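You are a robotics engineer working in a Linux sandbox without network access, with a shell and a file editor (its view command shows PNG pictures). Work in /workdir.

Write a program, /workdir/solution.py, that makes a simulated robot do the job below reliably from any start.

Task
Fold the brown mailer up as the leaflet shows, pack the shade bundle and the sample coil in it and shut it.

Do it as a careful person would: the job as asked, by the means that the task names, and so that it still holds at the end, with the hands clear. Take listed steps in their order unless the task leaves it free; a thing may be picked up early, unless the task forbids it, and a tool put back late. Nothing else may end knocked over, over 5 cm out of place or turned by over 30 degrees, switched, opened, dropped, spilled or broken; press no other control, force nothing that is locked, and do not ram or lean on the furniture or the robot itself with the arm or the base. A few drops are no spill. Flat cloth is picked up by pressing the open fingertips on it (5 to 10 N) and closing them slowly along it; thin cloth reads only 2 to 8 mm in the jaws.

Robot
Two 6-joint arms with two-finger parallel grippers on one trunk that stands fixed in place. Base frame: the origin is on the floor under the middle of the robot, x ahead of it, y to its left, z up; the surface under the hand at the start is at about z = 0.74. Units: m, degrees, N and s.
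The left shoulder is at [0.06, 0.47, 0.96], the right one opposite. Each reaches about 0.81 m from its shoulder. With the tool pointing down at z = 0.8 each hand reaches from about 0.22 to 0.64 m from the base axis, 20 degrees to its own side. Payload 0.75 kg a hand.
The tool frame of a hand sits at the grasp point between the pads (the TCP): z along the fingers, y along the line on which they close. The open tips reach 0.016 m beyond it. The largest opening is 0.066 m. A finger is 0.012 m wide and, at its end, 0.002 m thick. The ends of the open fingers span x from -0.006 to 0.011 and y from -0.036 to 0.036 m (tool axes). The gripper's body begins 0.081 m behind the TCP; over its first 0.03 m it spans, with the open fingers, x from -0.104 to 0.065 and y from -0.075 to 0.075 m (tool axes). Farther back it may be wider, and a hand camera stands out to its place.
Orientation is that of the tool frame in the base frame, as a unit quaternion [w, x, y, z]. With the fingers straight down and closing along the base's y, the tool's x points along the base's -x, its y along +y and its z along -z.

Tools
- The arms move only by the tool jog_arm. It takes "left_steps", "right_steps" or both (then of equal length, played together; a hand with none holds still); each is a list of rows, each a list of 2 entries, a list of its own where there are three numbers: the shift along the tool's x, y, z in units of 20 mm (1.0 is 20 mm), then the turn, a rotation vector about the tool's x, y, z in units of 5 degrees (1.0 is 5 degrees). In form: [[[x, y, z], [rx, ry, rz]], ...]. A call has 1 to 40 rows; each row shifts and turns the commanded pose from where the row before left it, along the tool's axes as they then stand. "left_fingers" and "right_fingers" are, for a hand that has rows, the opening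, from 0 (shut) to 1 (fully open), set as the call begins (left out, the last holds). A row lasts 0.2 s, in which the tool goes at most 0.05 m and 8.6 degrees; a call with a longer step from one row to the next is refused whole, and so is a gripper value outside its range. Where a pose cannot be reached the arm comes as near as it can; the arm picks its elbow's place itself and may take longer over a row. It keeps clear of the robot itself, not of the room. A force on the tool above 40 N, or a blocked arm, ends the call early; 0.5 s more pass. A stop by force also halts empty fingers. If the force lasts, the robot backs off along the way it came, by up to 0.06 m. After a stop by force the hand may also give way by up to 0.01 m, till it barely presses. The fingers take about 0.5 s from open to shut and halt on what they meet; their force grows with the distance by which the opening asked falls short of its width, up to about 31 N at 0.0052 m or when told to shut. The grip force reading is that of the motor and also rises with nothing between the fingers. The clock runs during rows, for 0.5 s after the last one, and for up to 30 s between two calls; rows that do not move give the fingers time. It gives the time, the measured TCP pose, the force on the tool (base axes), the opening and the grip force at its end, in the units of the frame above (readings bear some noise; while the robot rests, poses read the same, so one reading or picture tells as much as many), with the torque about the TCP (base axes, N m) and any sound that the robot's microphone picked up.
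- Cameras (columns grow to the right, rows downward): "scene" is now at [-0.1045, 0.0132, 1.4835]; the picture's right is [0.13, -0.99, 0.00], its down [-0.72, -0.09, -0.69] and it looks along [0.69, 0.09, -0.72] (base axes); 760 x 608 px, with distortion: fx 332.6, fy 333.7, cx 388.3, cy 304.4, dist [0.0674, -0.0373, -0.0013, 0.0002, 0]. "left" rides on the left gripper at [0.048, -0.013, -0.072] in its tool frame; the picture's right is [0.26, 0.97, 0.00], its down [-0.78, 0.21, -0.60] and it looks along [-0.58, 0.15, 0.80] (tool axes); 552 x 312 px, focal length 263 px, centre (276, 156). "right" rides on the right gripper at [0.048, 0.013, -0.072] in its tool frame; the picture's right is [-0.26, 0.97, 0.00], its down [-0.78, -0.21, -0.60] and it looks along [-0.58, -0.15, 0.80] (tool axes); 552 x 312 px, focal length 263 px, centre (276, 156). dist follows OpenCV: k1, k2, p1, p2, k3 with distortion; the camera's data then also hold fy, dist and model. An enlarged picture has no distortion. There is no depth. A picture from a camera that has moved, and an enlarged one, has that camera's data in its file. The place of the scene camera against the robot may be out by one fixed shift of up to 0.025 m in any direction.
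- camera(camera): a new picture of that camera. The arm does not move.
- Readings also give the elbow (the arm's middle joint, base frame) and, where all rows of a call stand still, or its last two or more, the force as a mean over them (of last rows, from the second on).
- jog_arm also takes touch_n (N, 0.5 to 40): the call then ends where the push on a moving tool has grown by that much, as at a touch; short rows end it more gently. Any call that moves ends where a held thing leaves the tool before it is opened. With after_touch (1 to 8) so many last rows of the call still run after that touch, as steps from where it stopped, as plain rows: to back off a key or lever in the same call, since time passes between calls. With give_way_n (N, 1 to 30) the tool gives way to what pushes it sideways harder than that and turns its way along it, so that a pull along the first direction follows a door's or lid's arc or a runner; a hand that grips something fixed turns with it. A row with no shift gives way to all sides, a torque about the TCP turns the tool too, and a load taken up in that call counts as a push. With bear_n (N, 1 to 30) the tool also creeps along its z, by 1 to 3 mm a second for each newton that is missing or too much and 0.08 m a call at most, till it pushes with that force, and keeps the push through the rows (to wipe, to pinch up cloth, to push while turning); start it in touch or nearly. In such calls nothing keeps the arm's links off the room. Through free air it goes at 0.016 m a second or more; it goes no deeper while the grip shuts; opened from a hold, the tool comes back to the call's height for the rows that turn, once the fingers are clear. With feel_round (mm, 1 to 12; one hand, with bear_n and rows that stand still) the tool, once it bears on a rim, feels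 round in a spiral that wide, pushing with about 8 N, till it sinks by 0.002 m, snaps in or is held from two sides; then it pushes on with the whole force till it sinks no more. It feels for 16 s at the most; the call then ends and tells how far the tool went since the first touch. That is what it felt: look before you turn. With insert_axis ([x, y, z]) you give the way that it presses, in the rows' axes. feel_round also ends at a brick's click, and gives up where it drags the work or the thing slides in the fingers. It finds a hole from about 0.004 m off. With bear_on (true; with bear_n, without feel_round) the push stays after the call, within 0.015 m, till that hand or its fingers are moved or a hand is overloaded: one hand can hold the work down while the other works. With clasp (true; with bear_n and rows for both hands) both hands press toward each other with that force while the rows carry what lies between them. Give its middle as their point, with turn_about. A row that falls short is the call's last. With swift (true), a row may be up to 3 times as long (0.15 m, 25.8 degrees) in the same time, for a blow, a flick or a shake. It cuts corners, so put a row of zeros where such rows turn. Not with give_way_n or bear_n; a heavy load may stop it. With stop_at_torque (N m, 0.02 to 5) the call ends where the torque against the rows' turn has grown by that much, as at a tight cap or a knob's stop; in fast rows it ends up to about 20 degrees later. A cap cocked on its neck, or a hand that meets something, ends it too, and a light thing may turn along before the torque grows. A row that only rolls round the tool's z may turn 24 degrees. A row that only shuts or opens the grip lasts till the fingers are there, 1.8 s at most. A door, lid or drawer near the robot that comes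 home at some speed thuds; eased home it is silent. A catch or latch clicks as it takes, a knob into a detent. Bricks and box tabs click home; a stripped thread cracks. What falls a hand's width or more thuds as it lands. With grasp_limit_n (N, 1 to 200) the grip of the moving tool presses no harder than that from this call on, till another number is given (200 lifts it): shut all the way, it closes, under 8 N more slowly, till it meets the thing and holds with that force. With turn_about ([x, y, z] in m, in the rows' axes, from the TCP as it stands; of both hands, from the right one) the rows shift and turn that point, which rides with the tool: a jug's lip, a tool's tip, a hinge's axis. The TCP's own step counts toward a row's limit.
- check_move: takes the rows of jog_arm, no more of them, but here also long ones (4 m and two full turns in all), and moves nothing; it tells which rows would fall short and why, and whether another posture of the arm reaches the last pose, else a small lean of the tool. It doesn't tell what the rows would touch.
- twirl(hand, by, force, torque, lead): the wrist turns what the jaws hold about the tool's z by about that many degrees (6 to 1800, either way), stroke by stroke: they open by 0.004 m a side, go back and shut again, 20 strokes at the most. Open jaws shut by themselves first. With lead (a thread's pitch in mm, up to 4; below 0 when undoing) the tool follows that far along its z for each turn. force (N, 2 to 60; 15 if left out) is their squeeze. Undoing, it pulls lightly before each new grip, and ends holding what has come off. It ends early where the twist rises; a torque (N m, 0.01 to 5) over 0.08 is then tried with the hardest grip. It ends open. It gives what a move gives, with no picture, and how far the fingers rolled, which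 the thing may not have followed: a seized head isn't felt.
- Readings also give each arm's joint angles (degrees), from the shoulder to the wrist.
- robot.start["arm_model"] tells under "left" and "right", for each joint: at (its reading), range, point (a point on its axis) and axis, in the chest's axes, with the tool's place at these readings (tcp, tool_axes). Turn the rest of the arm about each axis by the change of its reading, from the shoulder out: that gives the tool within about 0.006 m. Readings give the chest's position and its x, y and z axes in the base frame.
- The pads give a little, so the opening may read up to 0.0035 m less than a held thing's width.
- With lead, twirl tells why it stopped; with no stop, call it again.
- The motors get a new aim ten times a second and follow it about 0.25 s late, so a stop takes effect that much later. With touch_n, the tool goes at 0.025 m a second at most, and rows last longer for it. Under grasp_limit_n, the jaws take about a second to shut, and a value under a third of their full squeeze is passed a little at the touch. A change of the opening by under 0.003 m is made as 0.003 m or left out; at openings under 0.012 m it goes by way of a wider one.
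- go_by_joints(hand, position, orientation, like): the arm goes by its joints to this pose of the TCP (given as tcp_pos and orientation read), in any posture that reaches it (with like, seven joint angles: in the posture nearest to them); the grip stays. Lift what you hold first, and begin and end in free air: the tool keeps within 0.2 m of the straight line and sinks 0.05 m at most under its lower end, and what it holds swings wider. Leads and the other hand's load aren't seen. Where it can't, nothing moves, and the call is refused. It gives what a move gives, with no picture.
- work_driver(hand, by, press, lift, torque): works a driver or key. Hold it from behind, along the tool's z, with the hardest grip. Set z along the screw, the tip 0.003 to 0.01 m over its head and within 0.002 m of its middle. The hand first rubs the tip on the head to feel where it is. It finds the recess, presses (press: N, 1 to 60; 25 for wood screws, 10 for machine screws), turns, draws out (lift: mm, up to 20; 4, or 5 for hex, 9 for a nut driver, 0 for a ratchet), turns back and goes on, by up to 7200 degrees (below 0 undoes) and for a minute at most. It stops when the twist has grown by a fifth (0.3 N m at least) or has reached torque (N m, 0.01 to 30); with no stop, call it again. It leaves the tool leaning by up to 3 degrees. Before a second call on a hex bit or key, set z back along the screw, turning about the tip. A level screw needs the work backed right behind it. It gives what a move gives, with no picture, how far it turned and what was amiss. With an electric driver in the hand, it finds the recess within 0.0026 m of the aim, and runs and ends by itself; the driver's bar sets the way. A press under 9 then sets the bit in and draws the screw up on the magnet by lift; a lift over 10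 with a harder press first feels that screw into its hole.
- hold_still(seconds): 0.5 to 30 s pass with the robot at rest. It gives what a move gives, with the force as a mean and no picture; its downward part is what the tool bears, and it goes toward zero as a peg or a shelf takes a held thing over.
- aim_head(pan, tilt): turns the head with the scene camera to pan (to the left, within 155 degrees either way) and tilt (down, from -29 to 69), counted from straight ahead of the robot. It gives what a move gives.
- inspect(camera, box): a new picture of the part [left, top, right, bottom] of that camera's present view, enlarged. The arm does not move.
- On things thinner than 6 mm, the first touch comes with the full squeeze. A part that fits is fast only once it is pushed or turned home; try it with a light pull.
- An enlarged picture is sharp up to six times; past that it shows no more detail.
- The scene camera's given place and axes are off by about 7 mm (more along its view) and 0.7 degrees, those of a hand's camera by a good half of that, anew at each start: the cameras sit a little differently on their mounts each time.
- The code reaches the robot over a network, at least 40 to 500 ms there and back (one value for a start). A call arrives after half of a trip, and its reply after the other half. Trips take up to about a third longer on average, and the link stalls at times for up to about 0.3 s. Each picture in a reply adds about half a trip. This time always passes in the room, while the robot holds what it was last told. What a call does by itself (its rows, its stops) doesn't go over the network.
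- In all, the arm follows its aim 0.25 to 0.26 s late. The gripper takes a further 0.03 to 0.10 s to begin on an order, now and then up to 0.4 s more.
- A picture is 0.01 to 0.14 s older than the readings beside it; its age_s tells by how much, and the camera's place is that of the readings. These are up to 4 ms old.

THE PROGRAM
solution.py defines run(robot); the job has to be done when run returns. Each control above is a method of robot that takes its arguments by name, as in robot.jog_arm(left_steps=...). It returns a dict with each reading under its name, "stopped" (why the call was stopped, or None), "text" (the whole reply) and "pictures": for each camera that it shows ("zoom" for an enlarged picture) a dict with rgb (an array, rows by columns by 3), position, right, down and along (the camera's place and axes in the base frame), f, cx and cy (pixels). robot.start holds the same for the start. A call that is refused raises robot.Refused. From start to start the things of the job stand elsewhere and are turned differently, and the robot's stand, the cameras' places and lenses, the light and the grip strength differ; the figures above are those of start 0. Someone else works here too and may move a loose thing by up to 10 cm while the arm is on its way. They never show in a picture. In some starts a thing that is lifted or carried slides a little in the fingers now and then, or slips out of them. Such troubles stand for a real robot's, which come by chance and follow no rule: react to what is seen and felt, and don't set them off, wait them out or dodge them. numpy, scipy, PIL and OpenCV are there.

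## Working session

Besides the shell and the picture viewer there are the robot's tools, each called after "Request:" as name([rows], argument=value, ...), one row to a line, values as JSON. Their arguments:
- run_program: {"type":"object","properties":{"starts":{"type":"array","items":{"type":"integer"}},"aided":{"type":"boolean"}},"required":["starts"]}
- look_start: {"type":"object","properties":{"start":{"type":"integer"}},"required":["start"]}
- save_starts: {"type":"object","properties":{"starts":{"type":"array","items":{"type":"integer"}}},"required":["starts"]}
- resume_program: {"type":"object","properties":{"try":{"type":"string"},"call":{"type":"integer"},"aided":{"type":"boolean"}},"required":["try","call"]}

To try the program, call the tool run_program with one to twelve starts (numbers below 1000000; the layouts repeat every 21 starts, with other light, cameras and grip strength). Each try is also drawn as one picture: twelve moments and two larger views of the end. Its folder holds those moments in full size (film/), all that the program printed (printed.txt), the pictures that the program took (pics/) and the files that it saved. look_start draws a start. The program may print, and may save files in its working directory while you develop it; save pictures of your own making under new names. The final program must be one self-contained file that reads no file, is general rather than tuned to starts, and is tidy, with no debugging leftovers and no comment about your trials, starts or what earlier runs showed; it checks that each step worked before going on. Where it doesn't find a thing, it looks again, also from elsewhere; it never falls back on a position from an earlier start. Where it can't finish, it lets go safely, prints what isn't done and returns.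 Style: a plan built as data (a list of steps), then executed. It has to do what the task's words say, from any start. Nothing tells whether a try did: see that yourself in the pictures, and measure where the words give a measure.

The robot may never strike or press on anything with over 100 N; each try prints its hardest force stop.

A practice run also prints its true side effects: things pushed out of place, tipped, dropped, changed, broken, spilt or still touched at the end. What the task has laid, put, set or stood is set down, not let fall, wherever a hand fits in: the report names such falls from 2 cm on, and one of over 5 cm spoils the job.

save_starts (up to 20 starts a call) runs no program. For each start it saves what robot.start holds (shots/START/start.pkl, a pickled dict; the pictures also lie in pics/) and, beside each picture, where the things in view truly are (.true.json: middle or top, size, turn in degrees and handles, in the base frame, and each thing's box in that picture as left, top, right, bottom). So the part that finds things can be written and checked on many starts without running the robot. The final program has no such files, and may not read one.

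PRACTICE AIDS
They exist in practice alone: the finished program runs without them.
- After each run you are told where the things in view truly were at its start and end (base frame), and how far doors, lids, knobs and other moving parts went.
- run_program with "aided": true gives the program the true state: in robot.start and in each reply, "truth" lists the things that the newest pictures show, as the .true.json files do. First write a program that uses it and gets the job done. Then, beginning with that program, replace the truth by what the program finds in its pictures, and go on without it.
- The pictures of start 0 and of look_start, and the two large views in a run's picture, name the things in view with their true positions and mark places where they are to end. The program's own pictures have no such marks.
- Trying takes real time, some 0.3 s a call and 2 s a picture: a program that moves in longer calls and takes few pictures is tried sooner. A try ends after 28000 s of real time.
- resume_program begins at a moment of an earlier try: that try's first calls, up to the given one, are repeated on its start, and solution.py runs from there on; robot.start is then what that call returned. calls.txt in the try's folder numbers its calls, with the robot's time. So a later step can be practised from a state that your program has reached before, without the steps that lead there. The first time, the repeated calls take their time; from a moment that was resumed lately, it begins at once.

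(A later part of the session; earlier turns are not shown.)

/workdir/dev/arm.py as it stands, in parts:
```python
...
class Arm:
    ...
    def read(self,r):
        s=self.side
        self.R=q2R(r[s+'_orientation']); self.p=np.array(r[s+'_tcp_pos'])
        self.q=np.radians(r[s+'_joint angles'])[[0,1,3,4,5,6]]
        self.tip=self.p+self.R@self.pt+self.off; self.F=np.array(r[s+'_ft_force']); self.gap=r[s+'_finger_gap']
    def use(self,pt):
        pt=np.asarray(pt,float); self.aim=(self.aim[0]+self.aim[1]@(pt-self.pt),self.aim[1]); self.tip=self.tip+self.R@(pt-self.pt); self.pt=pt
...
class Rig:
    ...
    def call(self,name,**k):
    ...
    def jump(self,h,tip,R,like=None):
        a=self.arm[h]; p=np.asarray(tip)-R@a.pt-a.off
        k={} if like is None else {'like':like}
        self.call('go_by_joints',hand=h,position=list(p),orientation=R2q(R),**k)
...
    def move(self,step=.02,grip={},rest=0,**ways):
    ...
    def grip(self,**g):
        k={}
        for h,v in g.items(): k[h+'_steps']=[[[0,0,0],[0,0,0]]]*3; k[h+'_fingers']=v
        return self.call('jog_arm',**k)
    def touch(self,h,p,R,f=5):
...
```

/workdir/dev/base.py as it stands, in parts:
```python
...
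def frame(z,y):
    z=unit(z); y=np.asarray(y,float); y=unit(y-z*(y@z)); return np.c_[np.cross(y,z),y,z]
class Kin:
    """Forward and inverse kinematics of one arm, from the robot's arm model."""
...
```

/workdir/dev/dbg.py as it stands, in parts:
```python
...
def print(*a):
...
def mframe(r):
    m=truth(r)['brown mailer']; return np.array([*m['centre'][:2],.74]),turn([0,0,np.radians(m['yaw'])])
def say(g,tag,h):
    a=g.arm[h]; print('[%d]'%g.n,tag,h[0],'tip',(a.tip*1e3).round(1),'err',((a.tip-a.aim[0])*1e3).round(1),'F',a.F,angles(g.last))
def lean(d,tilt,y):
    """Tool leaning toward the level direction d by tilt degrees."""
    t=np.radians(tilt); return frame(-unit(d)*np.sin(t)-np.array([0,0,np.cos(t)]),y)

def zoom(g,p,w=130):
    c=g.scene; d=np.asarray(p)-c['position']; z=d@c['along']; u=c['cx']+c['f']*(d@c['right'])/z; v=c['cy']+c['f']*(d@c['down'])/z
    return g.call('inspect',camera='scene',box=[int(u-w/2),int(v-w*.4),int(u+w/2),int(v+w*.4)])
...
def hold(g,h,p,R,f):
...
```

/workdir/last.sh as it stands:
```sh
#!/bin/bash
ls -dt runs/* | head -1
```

```bash
cd /workdir; ls; ls dev; cat dev/base.py dev/arm.py
```

```text
dev
last.sh
pics
runs
shots
solution.py
start0
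arm.py
base.py
dbg.py
e1.py
e2.py
fitk.py
import time
import numpy as np
from scipy.spatial.transform import Rotation as Rot
np.set_printoptions(precision=4,suppress=True,linewidth=200)
def q2R(q): return Rot.from_quat([q[1],q[2],q[3],q[0]]).as_matrix()
def R2q(R):
    x,y,z,w=Rot.from_matrix(R).as_quat(); return [float(w),float(x),float(y),float(z)]
def unit(v): v=np.asarray(v,float); return v/np.linalg.norm(v)
def frame(z,y):
    z=unit(z); y=np.asarray(y,float); y=unit(y-z*(y@z)); return np.c_[np.cross(y,z),y,z]
class Kin:
    """Forward and inverse kinematics of one arm, from the robot's arm model."""
    def __init__(self,start,side):
        m=start['arm_model'][side]; k=[0,1,3,4,5,6]
        C=np.array(start['chest axes']).T; c=np.array(start['chest position'])
        self.q0=np.radians(m['at'])[k]; self.lim=np.radians(m['range'])[k]
        self.pt=np.array(m['point'])[k]@C.T+c; self.ax=np.array(m['axis'])[k]@C.T
        self.ax/=np.linalg.norm(self.ax,axis=1)[:,None]
        self.p0=C@np.array(m['tcp'])+c; self.R0=Rot.from_matrix(C@np.array(m['tool_axes']).T).as_matrix()
    def fk(self,q):
        Rs=Rot.from_rotvec(self.ax*(q-self.q0)[:,None]).as_matrix()
        R=np.eye(3); t=np.zeros(3); P=[];A=[]
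        for i in range(6):
            P.append(R@self.pt[i]+t); A.append(R@self.ax[i])
            t=t+R@(self.pt[i]-Rs[i]@self.pt[i]); R=R@Rs[i]
        return R@self.p0+t,R@self.R0,np.array(P),np.array(A)
    def jac(self,q):
        p,R,P,A=self.fk(q); return np.r_[np.cross(A,p-P).T,A.T]
    def ik(self,p,R,q,it=40):
        q=np.array(q,float)
        for _ in range(it):
            p1,R1,P,A=self.fk(q)
            e=np.r_[p-p1,.2*Rot.from_matrix(R@R1.T).as_rotvec()]
            if np.linalg.norm(e)<1e-4: break
            J=np.r_[np.cross(A,p1-P).T,.2*A.T]
            d=np.linalg.solve(J.T@J+1e-4*np.eye(6),J.T@e)
            q=np.clip(q+d*min(1,.4/np.abs(d).max()),self.lim[:,0],self.lim[:,1])
        return q,np.linalg.norm(e)
REC=[]
TIP=np.array([.004,0,.016])
SIDES=('left','right')
UP=np.array([0,0,1.])
LAG={'left':([.05,-.84,-.77,0,.32,.08],[.22,.52,.5,.1,.1,.25]),'right':([-.17,-.88,-.33,.37,-.2,-.48],[.25,.5,.48,.3,.1,.45])}
STIFF=np.array([80,350,270,80,80,14.])
def rotvec(R): return Rot.from_matrix(R).as_rotvec()
def turn(v): return Rot.from_rotvec(v).as_matrix()
class Arm:
    def __init__(self,start,side):
        self.side=side; self.pt=TIP; self.trim=np.zeros(3); self.off=np.zeros(3); self.kin=Kin(start,side); self.read(start)
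        self.bias,self.fric=np.radians(LAG[side]); self.dir=np.zeros(6); self.push=np.zeros(3); self.give=np.zeros(6)
    def read(self,r):
        s=self.side
        self.R=q2R(r[s+'_orientation']); self.p=np.array(r[s+'_tcp_pos'])
        self.q=np.radians(r[s+'_joint angles'])[[0,1,3,4,5,6]]
        self.tip=self.p+self.R@self.pt+self.off; self.F=np.array(r[s+'_ft_force']); self.gap=r[s+'_finger_gap']
    def use(self,pt):
        pt=np.asarray(pt,float); self.aim=(self.aim[0]+self.aim[1]@(pt-self.pt),self.aim[1]); self.tip=self.tip+self.R@(pt-self.pt); self.pt=pt
    def path(self,way,step):
        p,R=self.aim; f=self.push; n=[]
        for p1,R1,f1 in way:
            n.append(max(1,int(np.ceil(max(np.linalg.norm(p1-p)/step,np.linalg.norm(rotvec(R.T@R1))/np.radians(5),np.linalg.norm(f1-f)/4))))); p,R,f=p1,R1,f1
        return n
    def rows(self,way,counts):
        p,R=self.aim; rows=[]; q=self.qa; f=self.push
        for (p1,R1,f1),n in zip(way,counts):
            w=rotvec(R.T@R1)
            for k in range(1,n+1):
                Rk=R@turn(w*k/n); tip=p+(p1-p)*k/n-self.off+self.trim
                q1,e=self.kin.ik(tip-Rk@self.pt,Rk,q)
                if e>1e-3 or np.abs(q1-q).max()>.35: raise RuntimeError('IK trouble %s %s %s'%(self.side,e,np.degrees(q1)))
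                _,_,P,A=self.kin.fk(q1); give=np.cross(A,tip-P)@(f+(f1-f)*k/n)/STIFF
                self.dir=np.clip(self.dir+(q1+give-q-self.give)/np.radians(.1),-1,1); q=q1; self.give=give
                pc,Rc,_,_=self.kin.fk(q+self.bias+self.fric*self.dir+give)
                rows.append([list(self.cmd[1].T@(pc-self.cmd[0])/.02),list(np.degrees(rotvec(self.cmd[1].T@Rc))/5)])
                self.cmd=(pc,Rc)
            p,R,f=p1,R1,f1
        self.aim=(p,R); self.qa=q; self.push=f
        return rows
class Rig:
    def __init__(self,robot):
        self.robot=robot; self.arm={h:Arm(robot.start,h) for h in SIDES}; self.last=robot.start; self.n=0
        for a in self.arm.values():
            a.cmd=a.kin.fk(a.q+a.bias)[:2]; a.aim=(a.tip,a.R); a.qa=a.q
    def call(self,name,**k):
        r=getattr(self.robot,name)(**k); self.n+=1
        if 'left_tcp_pos' in r:
            self.last=r
            for a in self.arm.values(): a.read(r)
        if r.get('stopped'):
            for a in self.arm.values():
                if a.side+'_steps' in k: a.cmd=(a.p,a.R); a.aim=(a.tip,a.R); a.qa=a.q; a.push=np.zeros(3); a.give=np.zeros(6)
        snd=[l for l in r['text'].split('\n') if not l.startswith(('left_','right_','time_s','chest','head pan','taken','left joints','right joints','stops so far')) and 'times; it has' not in l]
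        if snd: print('  [%d]'%self.n,' | '.join(snd)[:200])
        return r
    def jump(self,h,tip,R,like=None):
        a=self.arm[h]; p=np.asarray(tip)-R@a.pt-a.off
        k={} if like is None else {'like':like}
        self.call('go_by_joints',hand=h,position=list(p),orientation=R2q(R),**k)
        a.trim=np.zeros(3); a.cmd=(p,R); a.aim=(np.asarray(tip,float),R); a.qa=a.kin.ik(p,R,a.q)[0]; a.push=np.zeros(3); a.give=np.zeros(6)
    def move(self,step=.02,grip={},rest=0,**ways):
        ways={h:[(np.asarray(w[0],float),w[1],np.asarray(w[2] if len(w)>2 else (0,0,0),float)) for w in ws] for h,ws in ways.items()}
        counts=np.max([self.arm[h].path(w,step) for h,w in ways.items()],axis=0)
        rows={h:self.arm[h].rows(w,counts)+[[[0,0,0],[0,0,0]]]*rest for h,w in ways.items()}
        for i in range(0,sum(counts)+rest,40):
            k={h+'_steps':rr[i:i+40] for h,rr in rows.items()}
            k.update({h+'_fingers':g for h,g in grip.items()})
            r=self.call('jog_arm',**k)
            if r['stopped']: break
        return r
    def grip(self,**g):
        k={}
        for h,v in g.items(): k[h+'_steps']=[[[0,0,0],[0,0,0]]]*3; k[h+'_fingers']=v
        return self.call('jog_arm',**k)
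    def touch(self,h,p,R,f=5):
        a=self.arm[h]; p=np.array(p)
        self.move(**{h:[(p+UP*.016,R),(p+UP*.008,R)]}); a.trim+=a.aim[0]-a.tip; f0=a.F[2]
        for i in range(5):
            self.move(step=.004,**{h:[(p,R),(p,R,-UP*f)]})
            if a.F[2]-f0>f*.6 and a.tip[2]>p[2]-.002: break
            p[2]=min(p[2],a.tip[2])
        return a.tip[2]
```

```bash
cd /workdir; cat dev/dbg.py dev/e1.py; cat shots/9/pics/*scene*.true.json | head -150
```

```text
_LOG=open('log.txt','w')
def print(*a):
    _LOG.write(' '.join(str(x) for x in a)+'\n'); _LOG.flush()
SHORT={'front wall':'F','back wall':'B','lid':'Lid','tuck flap':'T'}
for _s in('left','right'):
    for _n,_k in(('front ear','fe'),('back ear','be'),('outer wall','o'),('wall top','t'),('inner wall','i'),('lid wing','w')): SHORT[_s+' '+_n]=_s[0].upper()+_k
def truth(r): return {t['name']:t for t in r.get('truth',[])}
def angles(r):
    T=truth(r); m=T.get('brown mailer')
    s='' if m is None else 'M%s %s t%s '%(m['centre'],m['yaw'],m['tilt'])
    return s+' '.join('%s=%.0f'%(k,T['brown mailer '+n]['now']) for n,k in SHORT.items() if 'brown mailer '+n in T and abs(T['brown mailer '+n]['now'])>.5)
def mframe(r):
    m=truth(r)['brown mailer']; return np.array([*m['centre'][:2],.74]),turn([0,0,np.radians(m['yaw'])])
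def say(g,tag,h):
    a=g.arm[h]; print('[%d]'%g.n,tag,h[0],'tip',(a.tip*1e3).round(1),'err',((a.tip-a.aim[0])*1e3).round(1),'F',a.F,angles(g.last))
def lean(d,tilt,y):
    """Tool leaning toward the level direction d by tilt degrees."""
    t=np.radians(tilt); return frame(-unit(d)*np.sin(t)-np.array([0,0,np.cos(t)]),y)

def zoom(g,p,w=130):
    c=g.scene; d=np.asarray(p)-c['position']; z=d@c['along']; u=c['cx']+c['f']*(d@c['right'])/z; v=c['cy']+c['f']*(d@c['down'])/z
    return g.call('inspect',camera='scene',box=[int(u-w/2),int(v-w*.4),int(u+w/2),int(v+w*.4)])
def now(g,n): return truth(g.last).get('brown mailer '+n,{}).get('now',-99)
def hold(g,h,p,R,f):
    z=g.touch(h,p,R); p=np.array(p); p[2]=min(z,p[2]); g.move(**{h:[(p,R,f)]}); say(g,'hold',h); return p
def lift(g,h,hinge,d,r,R,name,top=25,pre=7,tan=2):
    a=g.arm[h]; Z=UP
    e=hinge+d*r; e[2]=.74
    g.move(**{h:[(e+d*.008+Z*.02,R)]})
    z0=g.touch(h,e+d*.007,R); e[2]=z0+.0006; say(g,'z0 %.4f'%z0,h)
    for x,f in ((7,0),(4,0),(2,0),(0,0),(0,pre/2),(0,pre)):
        g.move(**{h:[(e+d*x/1e3,R,-d*f)]}); a.trim[2]+=.7*(a.aim[0]-a.tip)[2]
    say(g,'in',h)
    for t in np.radians(np.linspace(0,top,7)[1:]):
        u=d*np.cos(t)+Z*np.sin(t); n=-d*np.sin(t)+Z*np.cos(t)
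        g.move(step=.004,**{h:[(e-d*r+r*u,R,-u*pre+n*tan)]}); say(g,'up %.0f'%np.degrees(t),h)
        if t>.1 and now(g,name)<1.5: return False
    return True
def arc(hinge,d,r,t0,t1,R,back=.0015,tan=0):
    Z=UP
    return [(hinge+r*(d*np.cos(t)+Z*np.sin(t))+back*(d*np.sin(t)-Z*np.cos(t)),R,tan*(-d*np.sin(t)+Z*np.cos(t))) for t in np.radians(np.linspace(t0,t1,int(abs(t1-t0)/6)+2))]
def run(robot):
    g=Rig(robot); c,M=mframe(robot.start); W=lambda x,y,z:c+M@np.array([x,y,z])/1e3
    X,Y,Z=M.T; h='right'
    g.grip(left=0,right=1); a=g.arm['right']; a.use((.004,-.033,.016))
    RL=lean(Y,35,Y); RR=lean(-Y,8,Y)
    g.jump('left',W(20,15,60),RL); g.jump('right',W(22,-130,60),RR)
    g.call('aim_head',pan=-5,tilt=55)
    g.scene=g.call('camera',camera='scene')['pictures']['scene']
    hold(g,'left',W(20,15,3),RL,-Z*20-Y*4)
    for tilt,pre,tan,top,step in ((8,9,3,20,.01),(8,14,4,30,.02),(18,14,4,30,.02)):
        RR=lean(-Y,tilt,Y)
        c,M=mframe(g.last); X,Y,Z=M.T; d=-Y; r=.0585
        e=W(22,-110,0)
        g.move(right=[(e+d*.008+Z*.02,RR)])
        z0=g.touch(h,e+d*.005,RR); e[2]=z0; say(g,'z0 %.4f'%z0,h)
        for x,f in ((5,0),(0,0),(0,pre/2),(0,pre)):
            g.move(**{h:[(e+d*x/1e3,RR,-d*f)]}); a.trim[2]+=.7*(a.aim[0]-a.tip)[2]; say(g,'in',h)
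        way=[]
        for t in np.radians(np.linspace(0,top,4)[1:]):
            u=d*np.cos(t)+Z*np.sin(t); n=-d*np.sin(t)+Z*np.cos(t); way.append((e-d*r+r*u,RR,-u*pre+n*tan))
        g.move(step=step,right=way); say(g,'up',h)
        g.call('hold_still',seconds=2); say(g,'wait',h)
        zoom(g,W(0,-60,0),100)
        g.move(right=[(a.aim[0]+d*.02,RR)]); say(g,'rel',h)
        if now(g,'front wall')>4: break
{"time_s": 0.0, "things": [{"name": "brown mailer", "centre": [0.375, -0.029, 0.741], "size": [0.186, 0.103, 0.003], "yaw": -38.0, "tilt": 0, "foot_top_z": [0.74, 0.743], "box": [365, 338, 452, 418]}, {"name": "shade bundle", "centre": [0.354, -0.317, 0.748], "size": [0.11, 0.041, 0.017], "yaw": -120.0, "tilt": 0, "foot_top_z": [0.74, 0.757], "box": [513, 365, 572, 406]}, {"name": "brown mailer inside", "top": [0.378, -0.026, 0.743], "size": [0.142, 0.076], "yaw": -38.0}, {"name": "sample coil", "centre": [0.368, 0.335, 0.749], "size": [0.054, 0.054, 0.018], "yaw": -146.0, "tilt": 0, "foot_top_z": [0.74, 0.758], "box": [233, 360, 261, 385]}, {"name": "brown mailer right front ear", "centre": [0.415, -0.161, 0.741], "handles": [[0.431, -0.168, 0.741]], "moves": "turns", "axis": [-0.61, -0.79, 0.0], "pivot": [0.396, -0.149, 0.741], "now": -0.0, "shut_open": [90.0, 0.0], "box": [451, 349, 477, 374]}, {"name": "brown mailer front wall", "centre": [0.326, -0.092, 0.741], "moves": "turns", "axis": [-0.79, 0.61, 0.0], "pivot": [0.344, -0.069, 0.741], "now": 0.0, "shut_open": [90.0, 0.0], "box": [402, 361, 473, 435]}, {"name": "brown mailer left back ear", "centre": [0.335, 0.103, 0.741], "handles": [[0.32, 0.11, 0.741]], "moves": "turns", "axis": [0.61, 0.79, 0.0], "pivot": [0.354, 0.091, 0.741], "now": 0.0, "shut_open": [90.0, 0.0], "box": [337, 374, 364, 403]}, {"name":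 "brown mailer right outer wall", "centre": [0.472, -0.104, 0.741], "moves": "turns", "axis": [-0.61, -0.79, 0.0], "pivot": [0.449, -0.086, 0.741], "now": -0.0, "shut_open": [90.0, 0.0], "box": [416, 322, 465, 360]}, {"name": "brown mailer left lid wing", "centre": [0.392, 0.162, 0.741], "handles": [[0.382, 0.182, 0.741]], "moves": "turns", "axis": [0.61, 0.79, 0.0], "pivot": [0.408, 0.147, 0.741], "now": 0.0, "shut_open": [90.0, 0.0], "box": [310, 351, 347, 377]}, {"name": "brown mailer right wall top", "centre": [0.498, -0.124, 0.741], "moves": "turns", "axis": [-0.61, -0.79, 0.0], "pivot": [0.495, -0.122, 0.741], "now": -0.0, "shut_open": [90.0, 0.0], "box": [431, 322, 465, 343]}, {"name": "brown mailer left wall top", "centre": [0.252, 0.067, 0.741], "moves": "turns", "axis": [0.61, 0.79, 0.0], "pivot": [0.255, 0.065, 0.741], "now": -0.0, "shut_open": [90.0, 0.0], "box": [344, 410, 382, 441]}, {"name": "brown mailer left outer wall", "centre": [0.278, 0.047, 0.741], "moves": "turns", "axis": [0.61, 0.79, 0.0], "pivot": [0.302, 0.029, 0.741], "now": -0.0, "shut_open": [90.0, 0.0], "box": [345, 390, 401, 441]}, {"name": "brown mailer left inner wall", "centre": [0.227, 0.087, 0.741], "handles": [[0.21, 0.1, 0.741]], "moves": "turns", "axis": [0.61, 0.79, 0.0], "pivot": [0.25, 0.069, 0.741], "now": -0.0, "shut_open": [90.0, 0.0], "box": [326, 413, 379, 442]}, {"name": "brown mailer right inner wall", "centre": [0.523, -0.144, 0.741], "handles": [[0.54, -0.157, 0.741]], "moves": "turns", "axis": [-0.61, -0.79, 0.0], "pivot": [0.501, -0.126, 0.741], "now": -0.0, "shut_open": [90.0, 0.0], "box": [432, 309, 477, 342]}, {"name": "brown mailer back wall", "centre": [0.425, 0.035, 0.741], "moves": "turns", "axis": [0.79, -0.61, 0.0], "pivot": [0.407, 0.012, 0.741], "now": -0.0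, "shut_open": [90.0, 0.0], "box": [345, 326, 415, 389]}, {"name": "brown mailer lid", "centre": [0.474, 0.098, 0.741], "moves": "turns", "axis": [0.79, -0.61, 0.0], "pivot": [0.443, 0.058, 0.741], "now": -0.0, "shut_open": [90.0, 0.0], "box": [318, 309, 394, 372]}]}
```

View /workdir/start0/pics/000_scene.png

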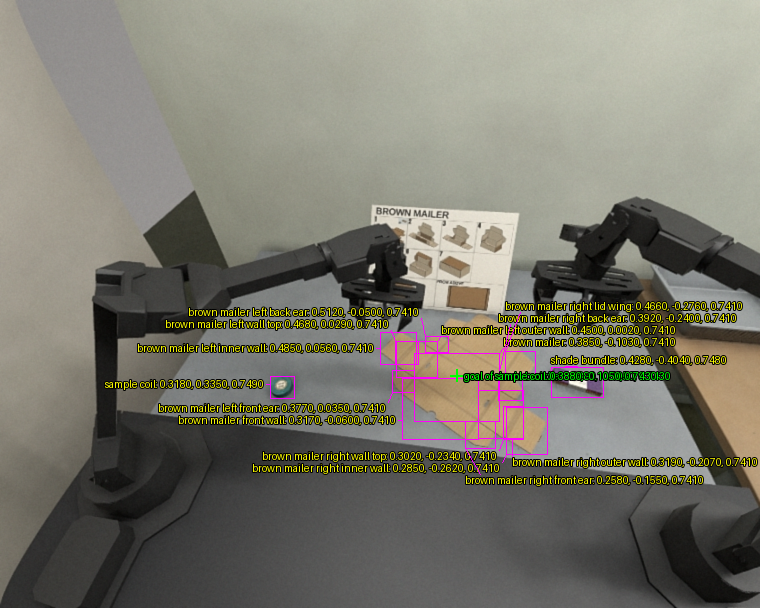

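```bash
cd /workdir; ls runs pics; for d in runs/00[1-4]*; do echo $d; ls $d/pics | head -30; done
```

```text
pics:

runs:
002_start0
003_start2
004_start2
005_start2
005_start5
006_start2
007_start2
008_start2
009_start9
010_start9
011_start9
012_start7
013_start9
014_start2
015_start2
016_start9
runs/002_start0
000_left.json
000_left.png
000_right.json
000_right.png
000_scene.json
000_scene.png
003_scene.json
003_scene.png
004_zoom.json
004_zoom.png
005_zoom.json
005_zoom.png
006_zoom.json
006_zoom.png
007_zoom.json
007_zoom.png
008_zoom.json
008_zoom.png
runs/003_start2
000_left.json
000_left.png
000_right.json
000_right.png
000_scene.json
000_scene.png
runs/004_start2
000_left.json
000_left.png
000_right.json
000_right.png
000_scene.json
000_scene.png
031_zoom.json
031_zoom.png
034_zoom.json
034_zoom.png
037_zoom.json
037_zoom.png
040_zoom.json
040_zoom.png
```

View /workdir/runs/002_start0/pics/004_zoom.png

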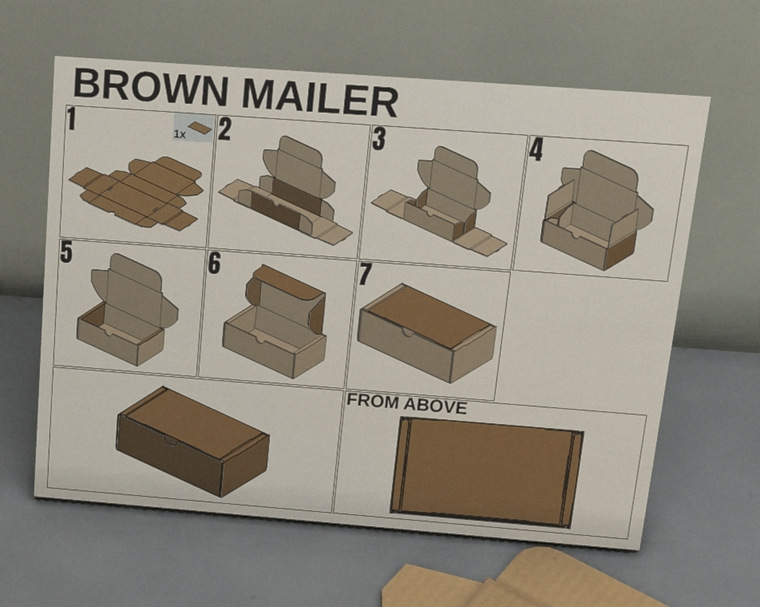

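View /workdir/runs/002_start0/pics/003_scene.png

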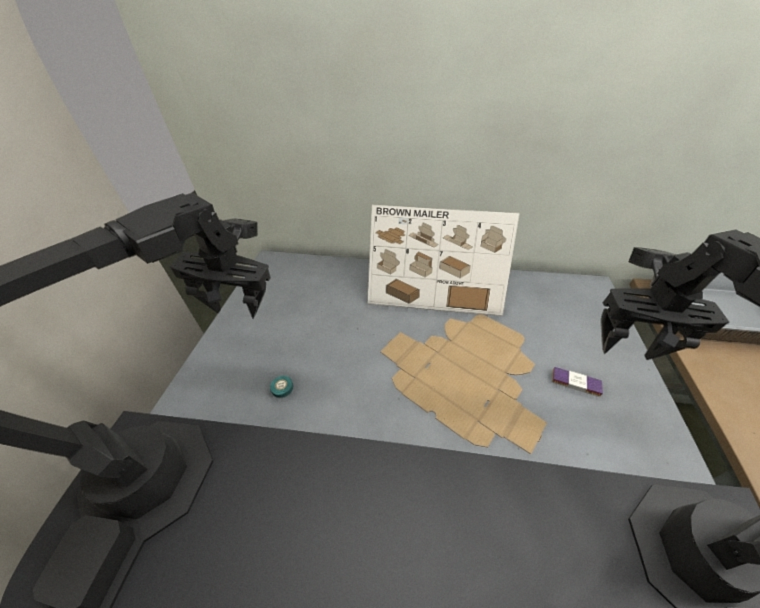

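```bash
cd /workdir; cat > dev/e3.py <<'E'
def run(robot):
    g=Rig(robot); c,M=mframe(robot.start); W=lambda x,y,z:c+M@np.array([x,y,z])/1e3
    X,Y,Z=M.T; h='right'
    g.grip(left=0,right=.5); a=g.arm['right']; a.use((.004,-a.gap/2,.016)); print(a.gap)
    RL=lean(Y,45,Y); RR=lean(-Y,12,Y)
    g.jump('left',W(22,40,60),RL); g.jump('right',W(22,-130,60),RR)
    g.call('aim_head',pan=-5,tilt=55)
    g.scene=g.call('camera',camera='scene')['pictures']['scene']
    hold(g,'left',W(22,35,3),RL,-Z*22-Y*4)
    pre,tan=14,4
    c,M=mframe(g.last); X,Y,Z=M.T; d=-Y; r=.0585
    e=W(22,-110,0)
    g.move(right=[(e+d*.008+Z*.02,RR)])
    z0=g.touch(h,e+d*.005,RR); e[2]=z0; say(g,'z0 %.4f'%z0,h)
    for x,f in ((5,0),(0,0),(0,pre/2),(0,pre)):
        g.move(**{h:[(e+d*x/1e3,RR,-d*f)]}); a.trim[2]+=.7*(a.aim[0]-a.tip)[2]; say(g,'in',h)
    for ts,p in (((10,20,30),14),((40,),11),((50,),8)):
        way=[]
        for t in np.radians(ts):
            u=d*np.cos(t)+Z*np.sin(t); n=-d*np.sin(t)+Z*np.cos(t); way.append((e-d*r+r*u,RR,-u*p+n*tan))
        g.move(step=.02,right=way); say(g,'up',h)
    z=35
    for t in (60,75,90,105,120,135):
        y=-51.5-z/np.tan(np.radians(t))-2
        g.move(step=.01,right=[(W(22,y,z),RR,Y*5)]); say(g,'push %d'%t,h)
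        g.move(step=.01,right=[(W(22,y-25,z),RR)]); say(g,'rel',h)
        if t==120: zoom(g,W(0,-30,0),140)
    g.call('hold_still',seconds=10); say(g,'wait',h)
    g.call('hold_still',seconds=30); say(g,'wait',h)
E
cat dev/base.py dev/arm.py dev/dbg.py dev/e3.py > solution.py
```

```text
(no output)
```

Request:
run_program(starts=[9], aided=true)

```text
start 9: the program crashed; ended at 9 s after 6 calls; force stops 0; side effects: none; picture: runs/017_start9/film.png
truly, at the start (base frame, m): brown mailer middle [0.375, -0.029, 0.741], turned -38.0 degrees; shade bundle middle [0.354, -0.317, 0.748], turned -120.0 degrees; brown mailer inside top [0.378, -0.026, 0.743], turned -38.0 degrees; sample coil middle [0.368, 0.335, 0.749], turned -146.0 degrees; brown mailer right front ear middle [0.415, -0.161, 0.741], turned to -0.0 degrees (shut 90.0, open 0.0); brown mailer front wall middle [0.326, -0.092, 0.741], turned to 0.0 degrees (shut 90.0, open 0.0); brown mailer left back ear middle [0.335, 0.103, 0.741], turned to 0.0 degrees (shut 90.0, open 0.0); brown mailer right outer wall middle [0.472, -0.104, 0.741], turned to -0.0 degrees (shut 90.0, open 0.0); brown mailer left lid wing middle [0.392, 0.162, 0.741], turned to 0.0 degrees (shut 90.0, open 0.0); brown mailer right wall top middle [0.498, -0.124, 0.741], turned to -0.0 degrees (shut 90.0, open 0.0); brown mailer left wall top middle [0.252, 0.067, 0.741], turned to -0.0 degrees (shut 90.0, open 0.0); brown mailer left outer wall middle [0.278, 0.047, 0.741], turned to -0.0 degrees (shut 90.0, open 0.0); brown mailer left inner wall middle [0.227, 0.087, 0.741], turned to -0.0 degrees (shut 90.0, open 0.0); brown mailer right inner wall middle [0.523, -0.144, 0.741], turned to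 -0.0 degrees (shut 90.0, open 0.0); brown mailer back wall middle [0.425, 0.035, 0.741], turned to -0.0 degrees (shut 90.0, open 0.0); brown mailer lid middle [0.474, 0.098, 0.741], turned to -0.0 degrees (shut 90.0, open 0.0)
truly, at the end (base frame, m): brown mailer middle [0.375, -0.029, 0.741], turned -38.0 degrees; shade bundle middle [0.354, -0.317, 0.748], turned -120.0 degrees; brown mailer inside top [0.378, -0.026, 0.743], turned -38.0 degrees; sample coil middle [0.368, 0.335, 0.749], turned -146.0 degrees; brown mailer back wall middle [0.425, 0.035, 0.741], turned to -0.0 degrees (shut 90.0, open 0.0); brown mailer front wall middle [0.326, -0.092, 0.741], turned to 0.0 degrees (shut 90.0, open 0.0); brown mailer right back ear middle [0.513, -0.035, 0.741], turned to 0.0 degrees (shut 90.0, open 0.0); brown mailer right outer wall middle [0.472, -0.104, 0.741], turned to -0.0 degrees (shut 90.0, open 0.0); brown mailer right front ear middle [0.415, -0.161, 0.741], turned to -0.0 degrees (shut 90.0, open 0.0); brown mailer lid middle [0.474, 0.098, 0.741], turned to -0.0 degrees (shut 90.0, open 0.0); brown mailer right wall top middle [0.498, -0.124, 0.741], turned to -0.0 degrees (shut 90.0, open 0.0); brown mailer right lid wing middle [0.556, 0.034, 0.741], turned to 0.0 degrees (shut 90.0, open 0.0); brown mailer left back ear middle [0.335, 0.103, 0.741], turned to 0.0 degrees (shut 90.0, open 0.0); brown mailer left outer wall middle [0.278, 0.047, 0.741], turned to -0.0 degrees (shut 90.0, open 0.0); brown mailer left front ear middle [0.238, -0.023, 0.741], turned to -0.0 degrees (shut 90.0, open 0.0); brown mailer right inner wall middle [0.523, -0.144, 0.741], turned to -0.0 degrees (shut 90.0, open 0.0)
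truly, parts that move: brown mailer right front ear turns from 90 (shut) to 0 (open) degrees: -0 at the start, -0 to -0 on the way, -0 at the end; brown mailer front wall turns from 90 (shut) to 0 (open) degrees: 0 at the start, 0 to 0 on the way, 0 at the end; brown mailer left back ear turns from 90 (shut) to 0 (open) degrees: 0 at the start, 0 to 0 on the way, 0 at the end; brown mailer right outer wall turns from 90 (shut) to 0 (open) degrees: -0 at the start, -0 to -0 on the way, -0 at the end; brown mailer left lid wing turns from 90 (shut) to 0 (open) degrees: 0 at the start, 0 to 0 on the way, 0 at the end; brown mailer right wall top turns from 90 (shut) to 0 (open) degrees: -0 at the start, -0 to -0 on the way, -0 at the end; brown mailer left wall top turns from 90 (shut) to 0 (open) degrees: -0 at the start, -0 to -0 on the way, -0 at the end; brown mailer left outer wall turns from 90 (shut) to 0 (open) degrees: -0 at the start, -0 to -0 on the way, -0 at the end
Traceback (most recent call last):
  File "solution.py", line 171, in run
    hold(g,'left',W(22,35,3),RL,-Z*22-Y*4)
    ~~~~^^^^^^^^^^^^^^^^^^^^^^^^^^^^^^^^^^
  File "solution.py", line 146, in hold
    z=g.touch(h,p,R); p=np.array(p); p[2]=min(z,p[2]); g.move(**{h:[(p,R,f)]}); say(g,'hold',h); return p
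  File "solution.py", line 118, in touch
    self.move(step=.004,**{h:[(p,R),(p,R,-UP*f)]})
    ~~~~~~~~~^^^^^^^^^^^^^^^^^^^^^^^^^^^^^^^^^^^^^
  File "solution.py", line 103, in move
    rows={h:self.arm[h].rows(w,counts)+[[[0,0,0],[0,0,0]]]*rest for h,w in ways.items()}
            ~~~~~~~~~~~~~~~~^^^^^^^^^^
  File "solution.py", line 70, in rows
    if e>1e-3 or np.abs(q1-q).max()>.35: raise RuntimeError('IK trouble %s %s %s'%(self.side,e,np.degrees(q1)))
                                         ^^^^^^^^^^^^^^^^^^^^^^^^^^^^^^^^^^^^^^^^^^^^^^^^^^^^^^^^^^^^^^^^^^^^^^
RuntimeError: IK trouble left 0.0012958107351475929 [ 39.1795  70.      39.9935  47.0053  75.1452 -13.7662]
```

```bash
cd /workdir; d=$(./last.sh); echo $d; cat $d/log.txt; ls $d $d/pics
```

```text
runs/017_start9
0.033
runs/017_start9:
calls.txt
film
film.png
log.txt
pics
printed.txt
solution.py

runs/017_start9/pics:
000_left.json
000_left.png
000_right.json
000_right.png
000_scene.json
000_scene.png
006_scene.json
006_scene.png
```

```bash
cd /workdir; cat > dev/reach.py <<'E'
import pickle,sys
exec(open('dev/base.py').read()); exec(open('dev/arm.py').read())
S=pickle.load(open('shots/9/start.pkl','rb'))
K=Kin(S,'left'); print(np.degrees(K.lim).T); print(K.pt); print(K.ax); print(np.degrees(K.q0))
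for i in range(20):
    s=pickle.load(open('shots/%d/start.pkl'%i,'rb')); k=Kin(s,'left'); k2=Kin(s,'right'); print(i,s['chest position'],k.pt[1],k2.pt[1],np.round(s['pictures']['scene']['position'],3),s['head pan, tilt'])
E
python3 dev/reach.py
```

```text
[[-175. -104.    2. -175. -105. -175.]
 [ 175.   70.  178.  175.  126.  175.]]
[[0.0602 0.4699 0.9119]
 [0.0602 0.4699 0.9599]
 [0.1325 0.3812 1.2436]
 [0.2585 0.2268 1.2276]
 [0.3216 0.1496 1.2196]
 [0.3201 0.1513 1.1149]]
[[ 0.      0.     -1.    ]
 [ 0.7748  0.6322  0.    ]
 [ 0.7748  0.6322  0.    ]
 [-0.6301  0.7724  0.0799]
 [ 0.7748  0.6322  0.0001]
 [ 0.0135 -0.0166  0.9998]]
[50.77 10.73 83.85  0.   86.64 50.43]
0 [-0.0002, 0.0002, 0.9599] [0.06   0.4702 0.9599] [ 0.0596 -0.4698  0.9599] [-0.104  0.013  1.484] [7.3, 46.1]
1 [0.0002, 0.0002, 0.9601] [0.0604 0.4702 0.9601] [ 0.06   -0.4698  0.9601] [-0.117  0.025  1.471] [15.4, 53.3]
2 [-0.0002, -0.0001, 0.9602] [0.06   0.4699 0.9602] [ 0.0596 -0.4701  0.9602] [-0.103  0.013  1.485] [7.1, 45.1]
3 [0.0001, 0.0001, 0.9599] [0.0603 0.4701 0.9599] [ 0.0599 -0.4699  0.9599] [-0.122  0.     1.463] [0.3, 58.6]
4 [-0.0001, 0.0001, 0.9601] [0.0599 0.4701 0.9601] [ 0.0599 -0.4699  0.9601] [-0.123  0.014  1.462] [9.4, 58.9]
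5 [-0.0002, 0.0001, 0.96] [0.0598 0.4701 0.96  ] [ 0.0598 -0.4699  0.96  ] [-0.119 -0.016  1.467] [-10.4, 55.9]
6 [-0.0, 0.0001, 0.96] [0.0602 0.4701 0.96  ] [ 0.0598 -0.4699  0.96  ] [-0.111 -0.002  1.474] [-1.5, 51.5]
7 [-0.0, -0.0, 0.9602] [0.0602 0.47   0.9602] [ 0.0598 -0.47    0.9602] [-0.107  0.013  1.48 ] [7.2, 47.9]
8 [0.0001, -0.0, 0.96] [0.0601 0.47   0.96  ] [ 0.0601 -0.47    0.96  ] [-0.109 -0.009  1.476] [-5.4, 50.1]
9 [0.0, -0.0001, 0.9599] [0.0602 0.4699 0.9599] [ 0.0598 -0.4701  0.9599] [-0.106  0.003  1.48 ] [1.5, 48.3]
10 [0.0001, -0.0, 0.9599] [0.0603 0.47   0.9599] [ 0.0599 -0.47    0.9599] [-0.119  0.015  1.466] [9.6, 56.2]
11 [0.0001, -0.0, 0.96] [0.0601 0.47   0.96  ] [ 0.0601 -0.47    0.96  ] [-0.125 -0.013  1.46 ] [-9.2, 60.3]
12 [-0.0001, 0.0, 0.9599] [0.0601 0.47   0.9599] [ 0.0597 -0.47    0.9599] [-0.132  0.014  1.455] [10.3, 64.4]
13 [0.0002, 0.0, 0.9601] [0.0602 0.47   0.9601] [ 0.0602 -0.47    0.9601] [-0.126 -0.015  1.46 ] [-10.3, 60.6]
14 [-0.0001, 0.0, 0.96] [0.0601 0.47   0.96  ] [ 0.0597 -0.47    0.96  ] [-0.134 -0.021  1.455] [-16.1, 64.0]
15 [-0.0001, -0.0002, 0.96] [0.0601 0.4698 0.96  ] [ 0.0597 -0.4702  0.96  ] [-0.128 -0.008  1.458] [-5.9, 62.2]
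16 [-0.0001, -0.0, 0.9598] [0.0601 0.47   0.9598] [ 0.0597 -0.47    0.9598] [-0.122 -0.006  1.463] [-4.2, 58.6]
17 [0.0001, -0.0, 0.96] [0.0603 0.47   0.96  ] [ 0.0599 -0.47    0.96  ] [-0.132 -0.01   1.455] [-7.3, 64.4]
18 [0.0, -0.0, 0.9599] [0.0602 0.47   0.9599] [ 0.0598 -0.47    0.9599] [-0.109 -0.009  1.477] [-5.3, 49.8]
19 [-0.0001, -0.0, 0.9597] [0.0599 0.47   0.9597] [ 0.0599 -0.47    0.9597] [-0.128 -0.017  1.459] [-12.1, 61.5]
```

```bash
cd /workdir; cat > dev/e4.py <<'E'
def run(robot):
    g=Rig(robot)
    g.grip(left=1,right=1)
    R=frame((0,0,-1),(0,-1,0))
    g.jump('left',(.36,.2,.93),R); g.call('camera',camera='left')
    g.jump('left',(.42,.15,.85),frame((-.35,0,-1),(0,-1,0))); g.call('camera',camera='left')
    g.jump('left',(.25,.25,.92),frame((0,-.4,-1),(1,0,0))); g.call('camera',camera='left')
    g.jump('left',(.25,.25,.92),frame((0,-.4,-1),(-1,0,0))); g.call('camera',camera='left')
    g.call('aim_head',pan=0,tilt=69); g.call('camera',camera='scene')
E
cat dev/base.py dev/arm.py dev/dbg.py dev/e4.py > solution.py
cat > dev/mont.py <<'E'
import sys,cv2,numpy as np
out,cols,w=sys.argv[1],int(sys.argv[2]),int(sys.argv[3]); ims=[]
for f in sys.argv[4:]:
    im=cv2.imread(f); im=cv2.resize(im,(w,int(im.shape[0]*w/im.shape[1])),interpolation=cv2.INTER_AREA)
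    cv2.putText(im,f.split('/')[-1][:-4],(4,14),0,.45,(0,0,255),1); ims.append(im)
h=max(i.shape[0] for i in ims); ims=[np.pad(i,((0,h-i.shape[0]),(0,0),(0,0))) for i in ims]
while len(ims)%cols: ims.append(ims[0]*0)
cv2.imwrite(out,np.vstack([np.hstack(ims[i:i+cols]) for i in range(0,len(ims),cols)]))
E
```

```text
(no output)
```

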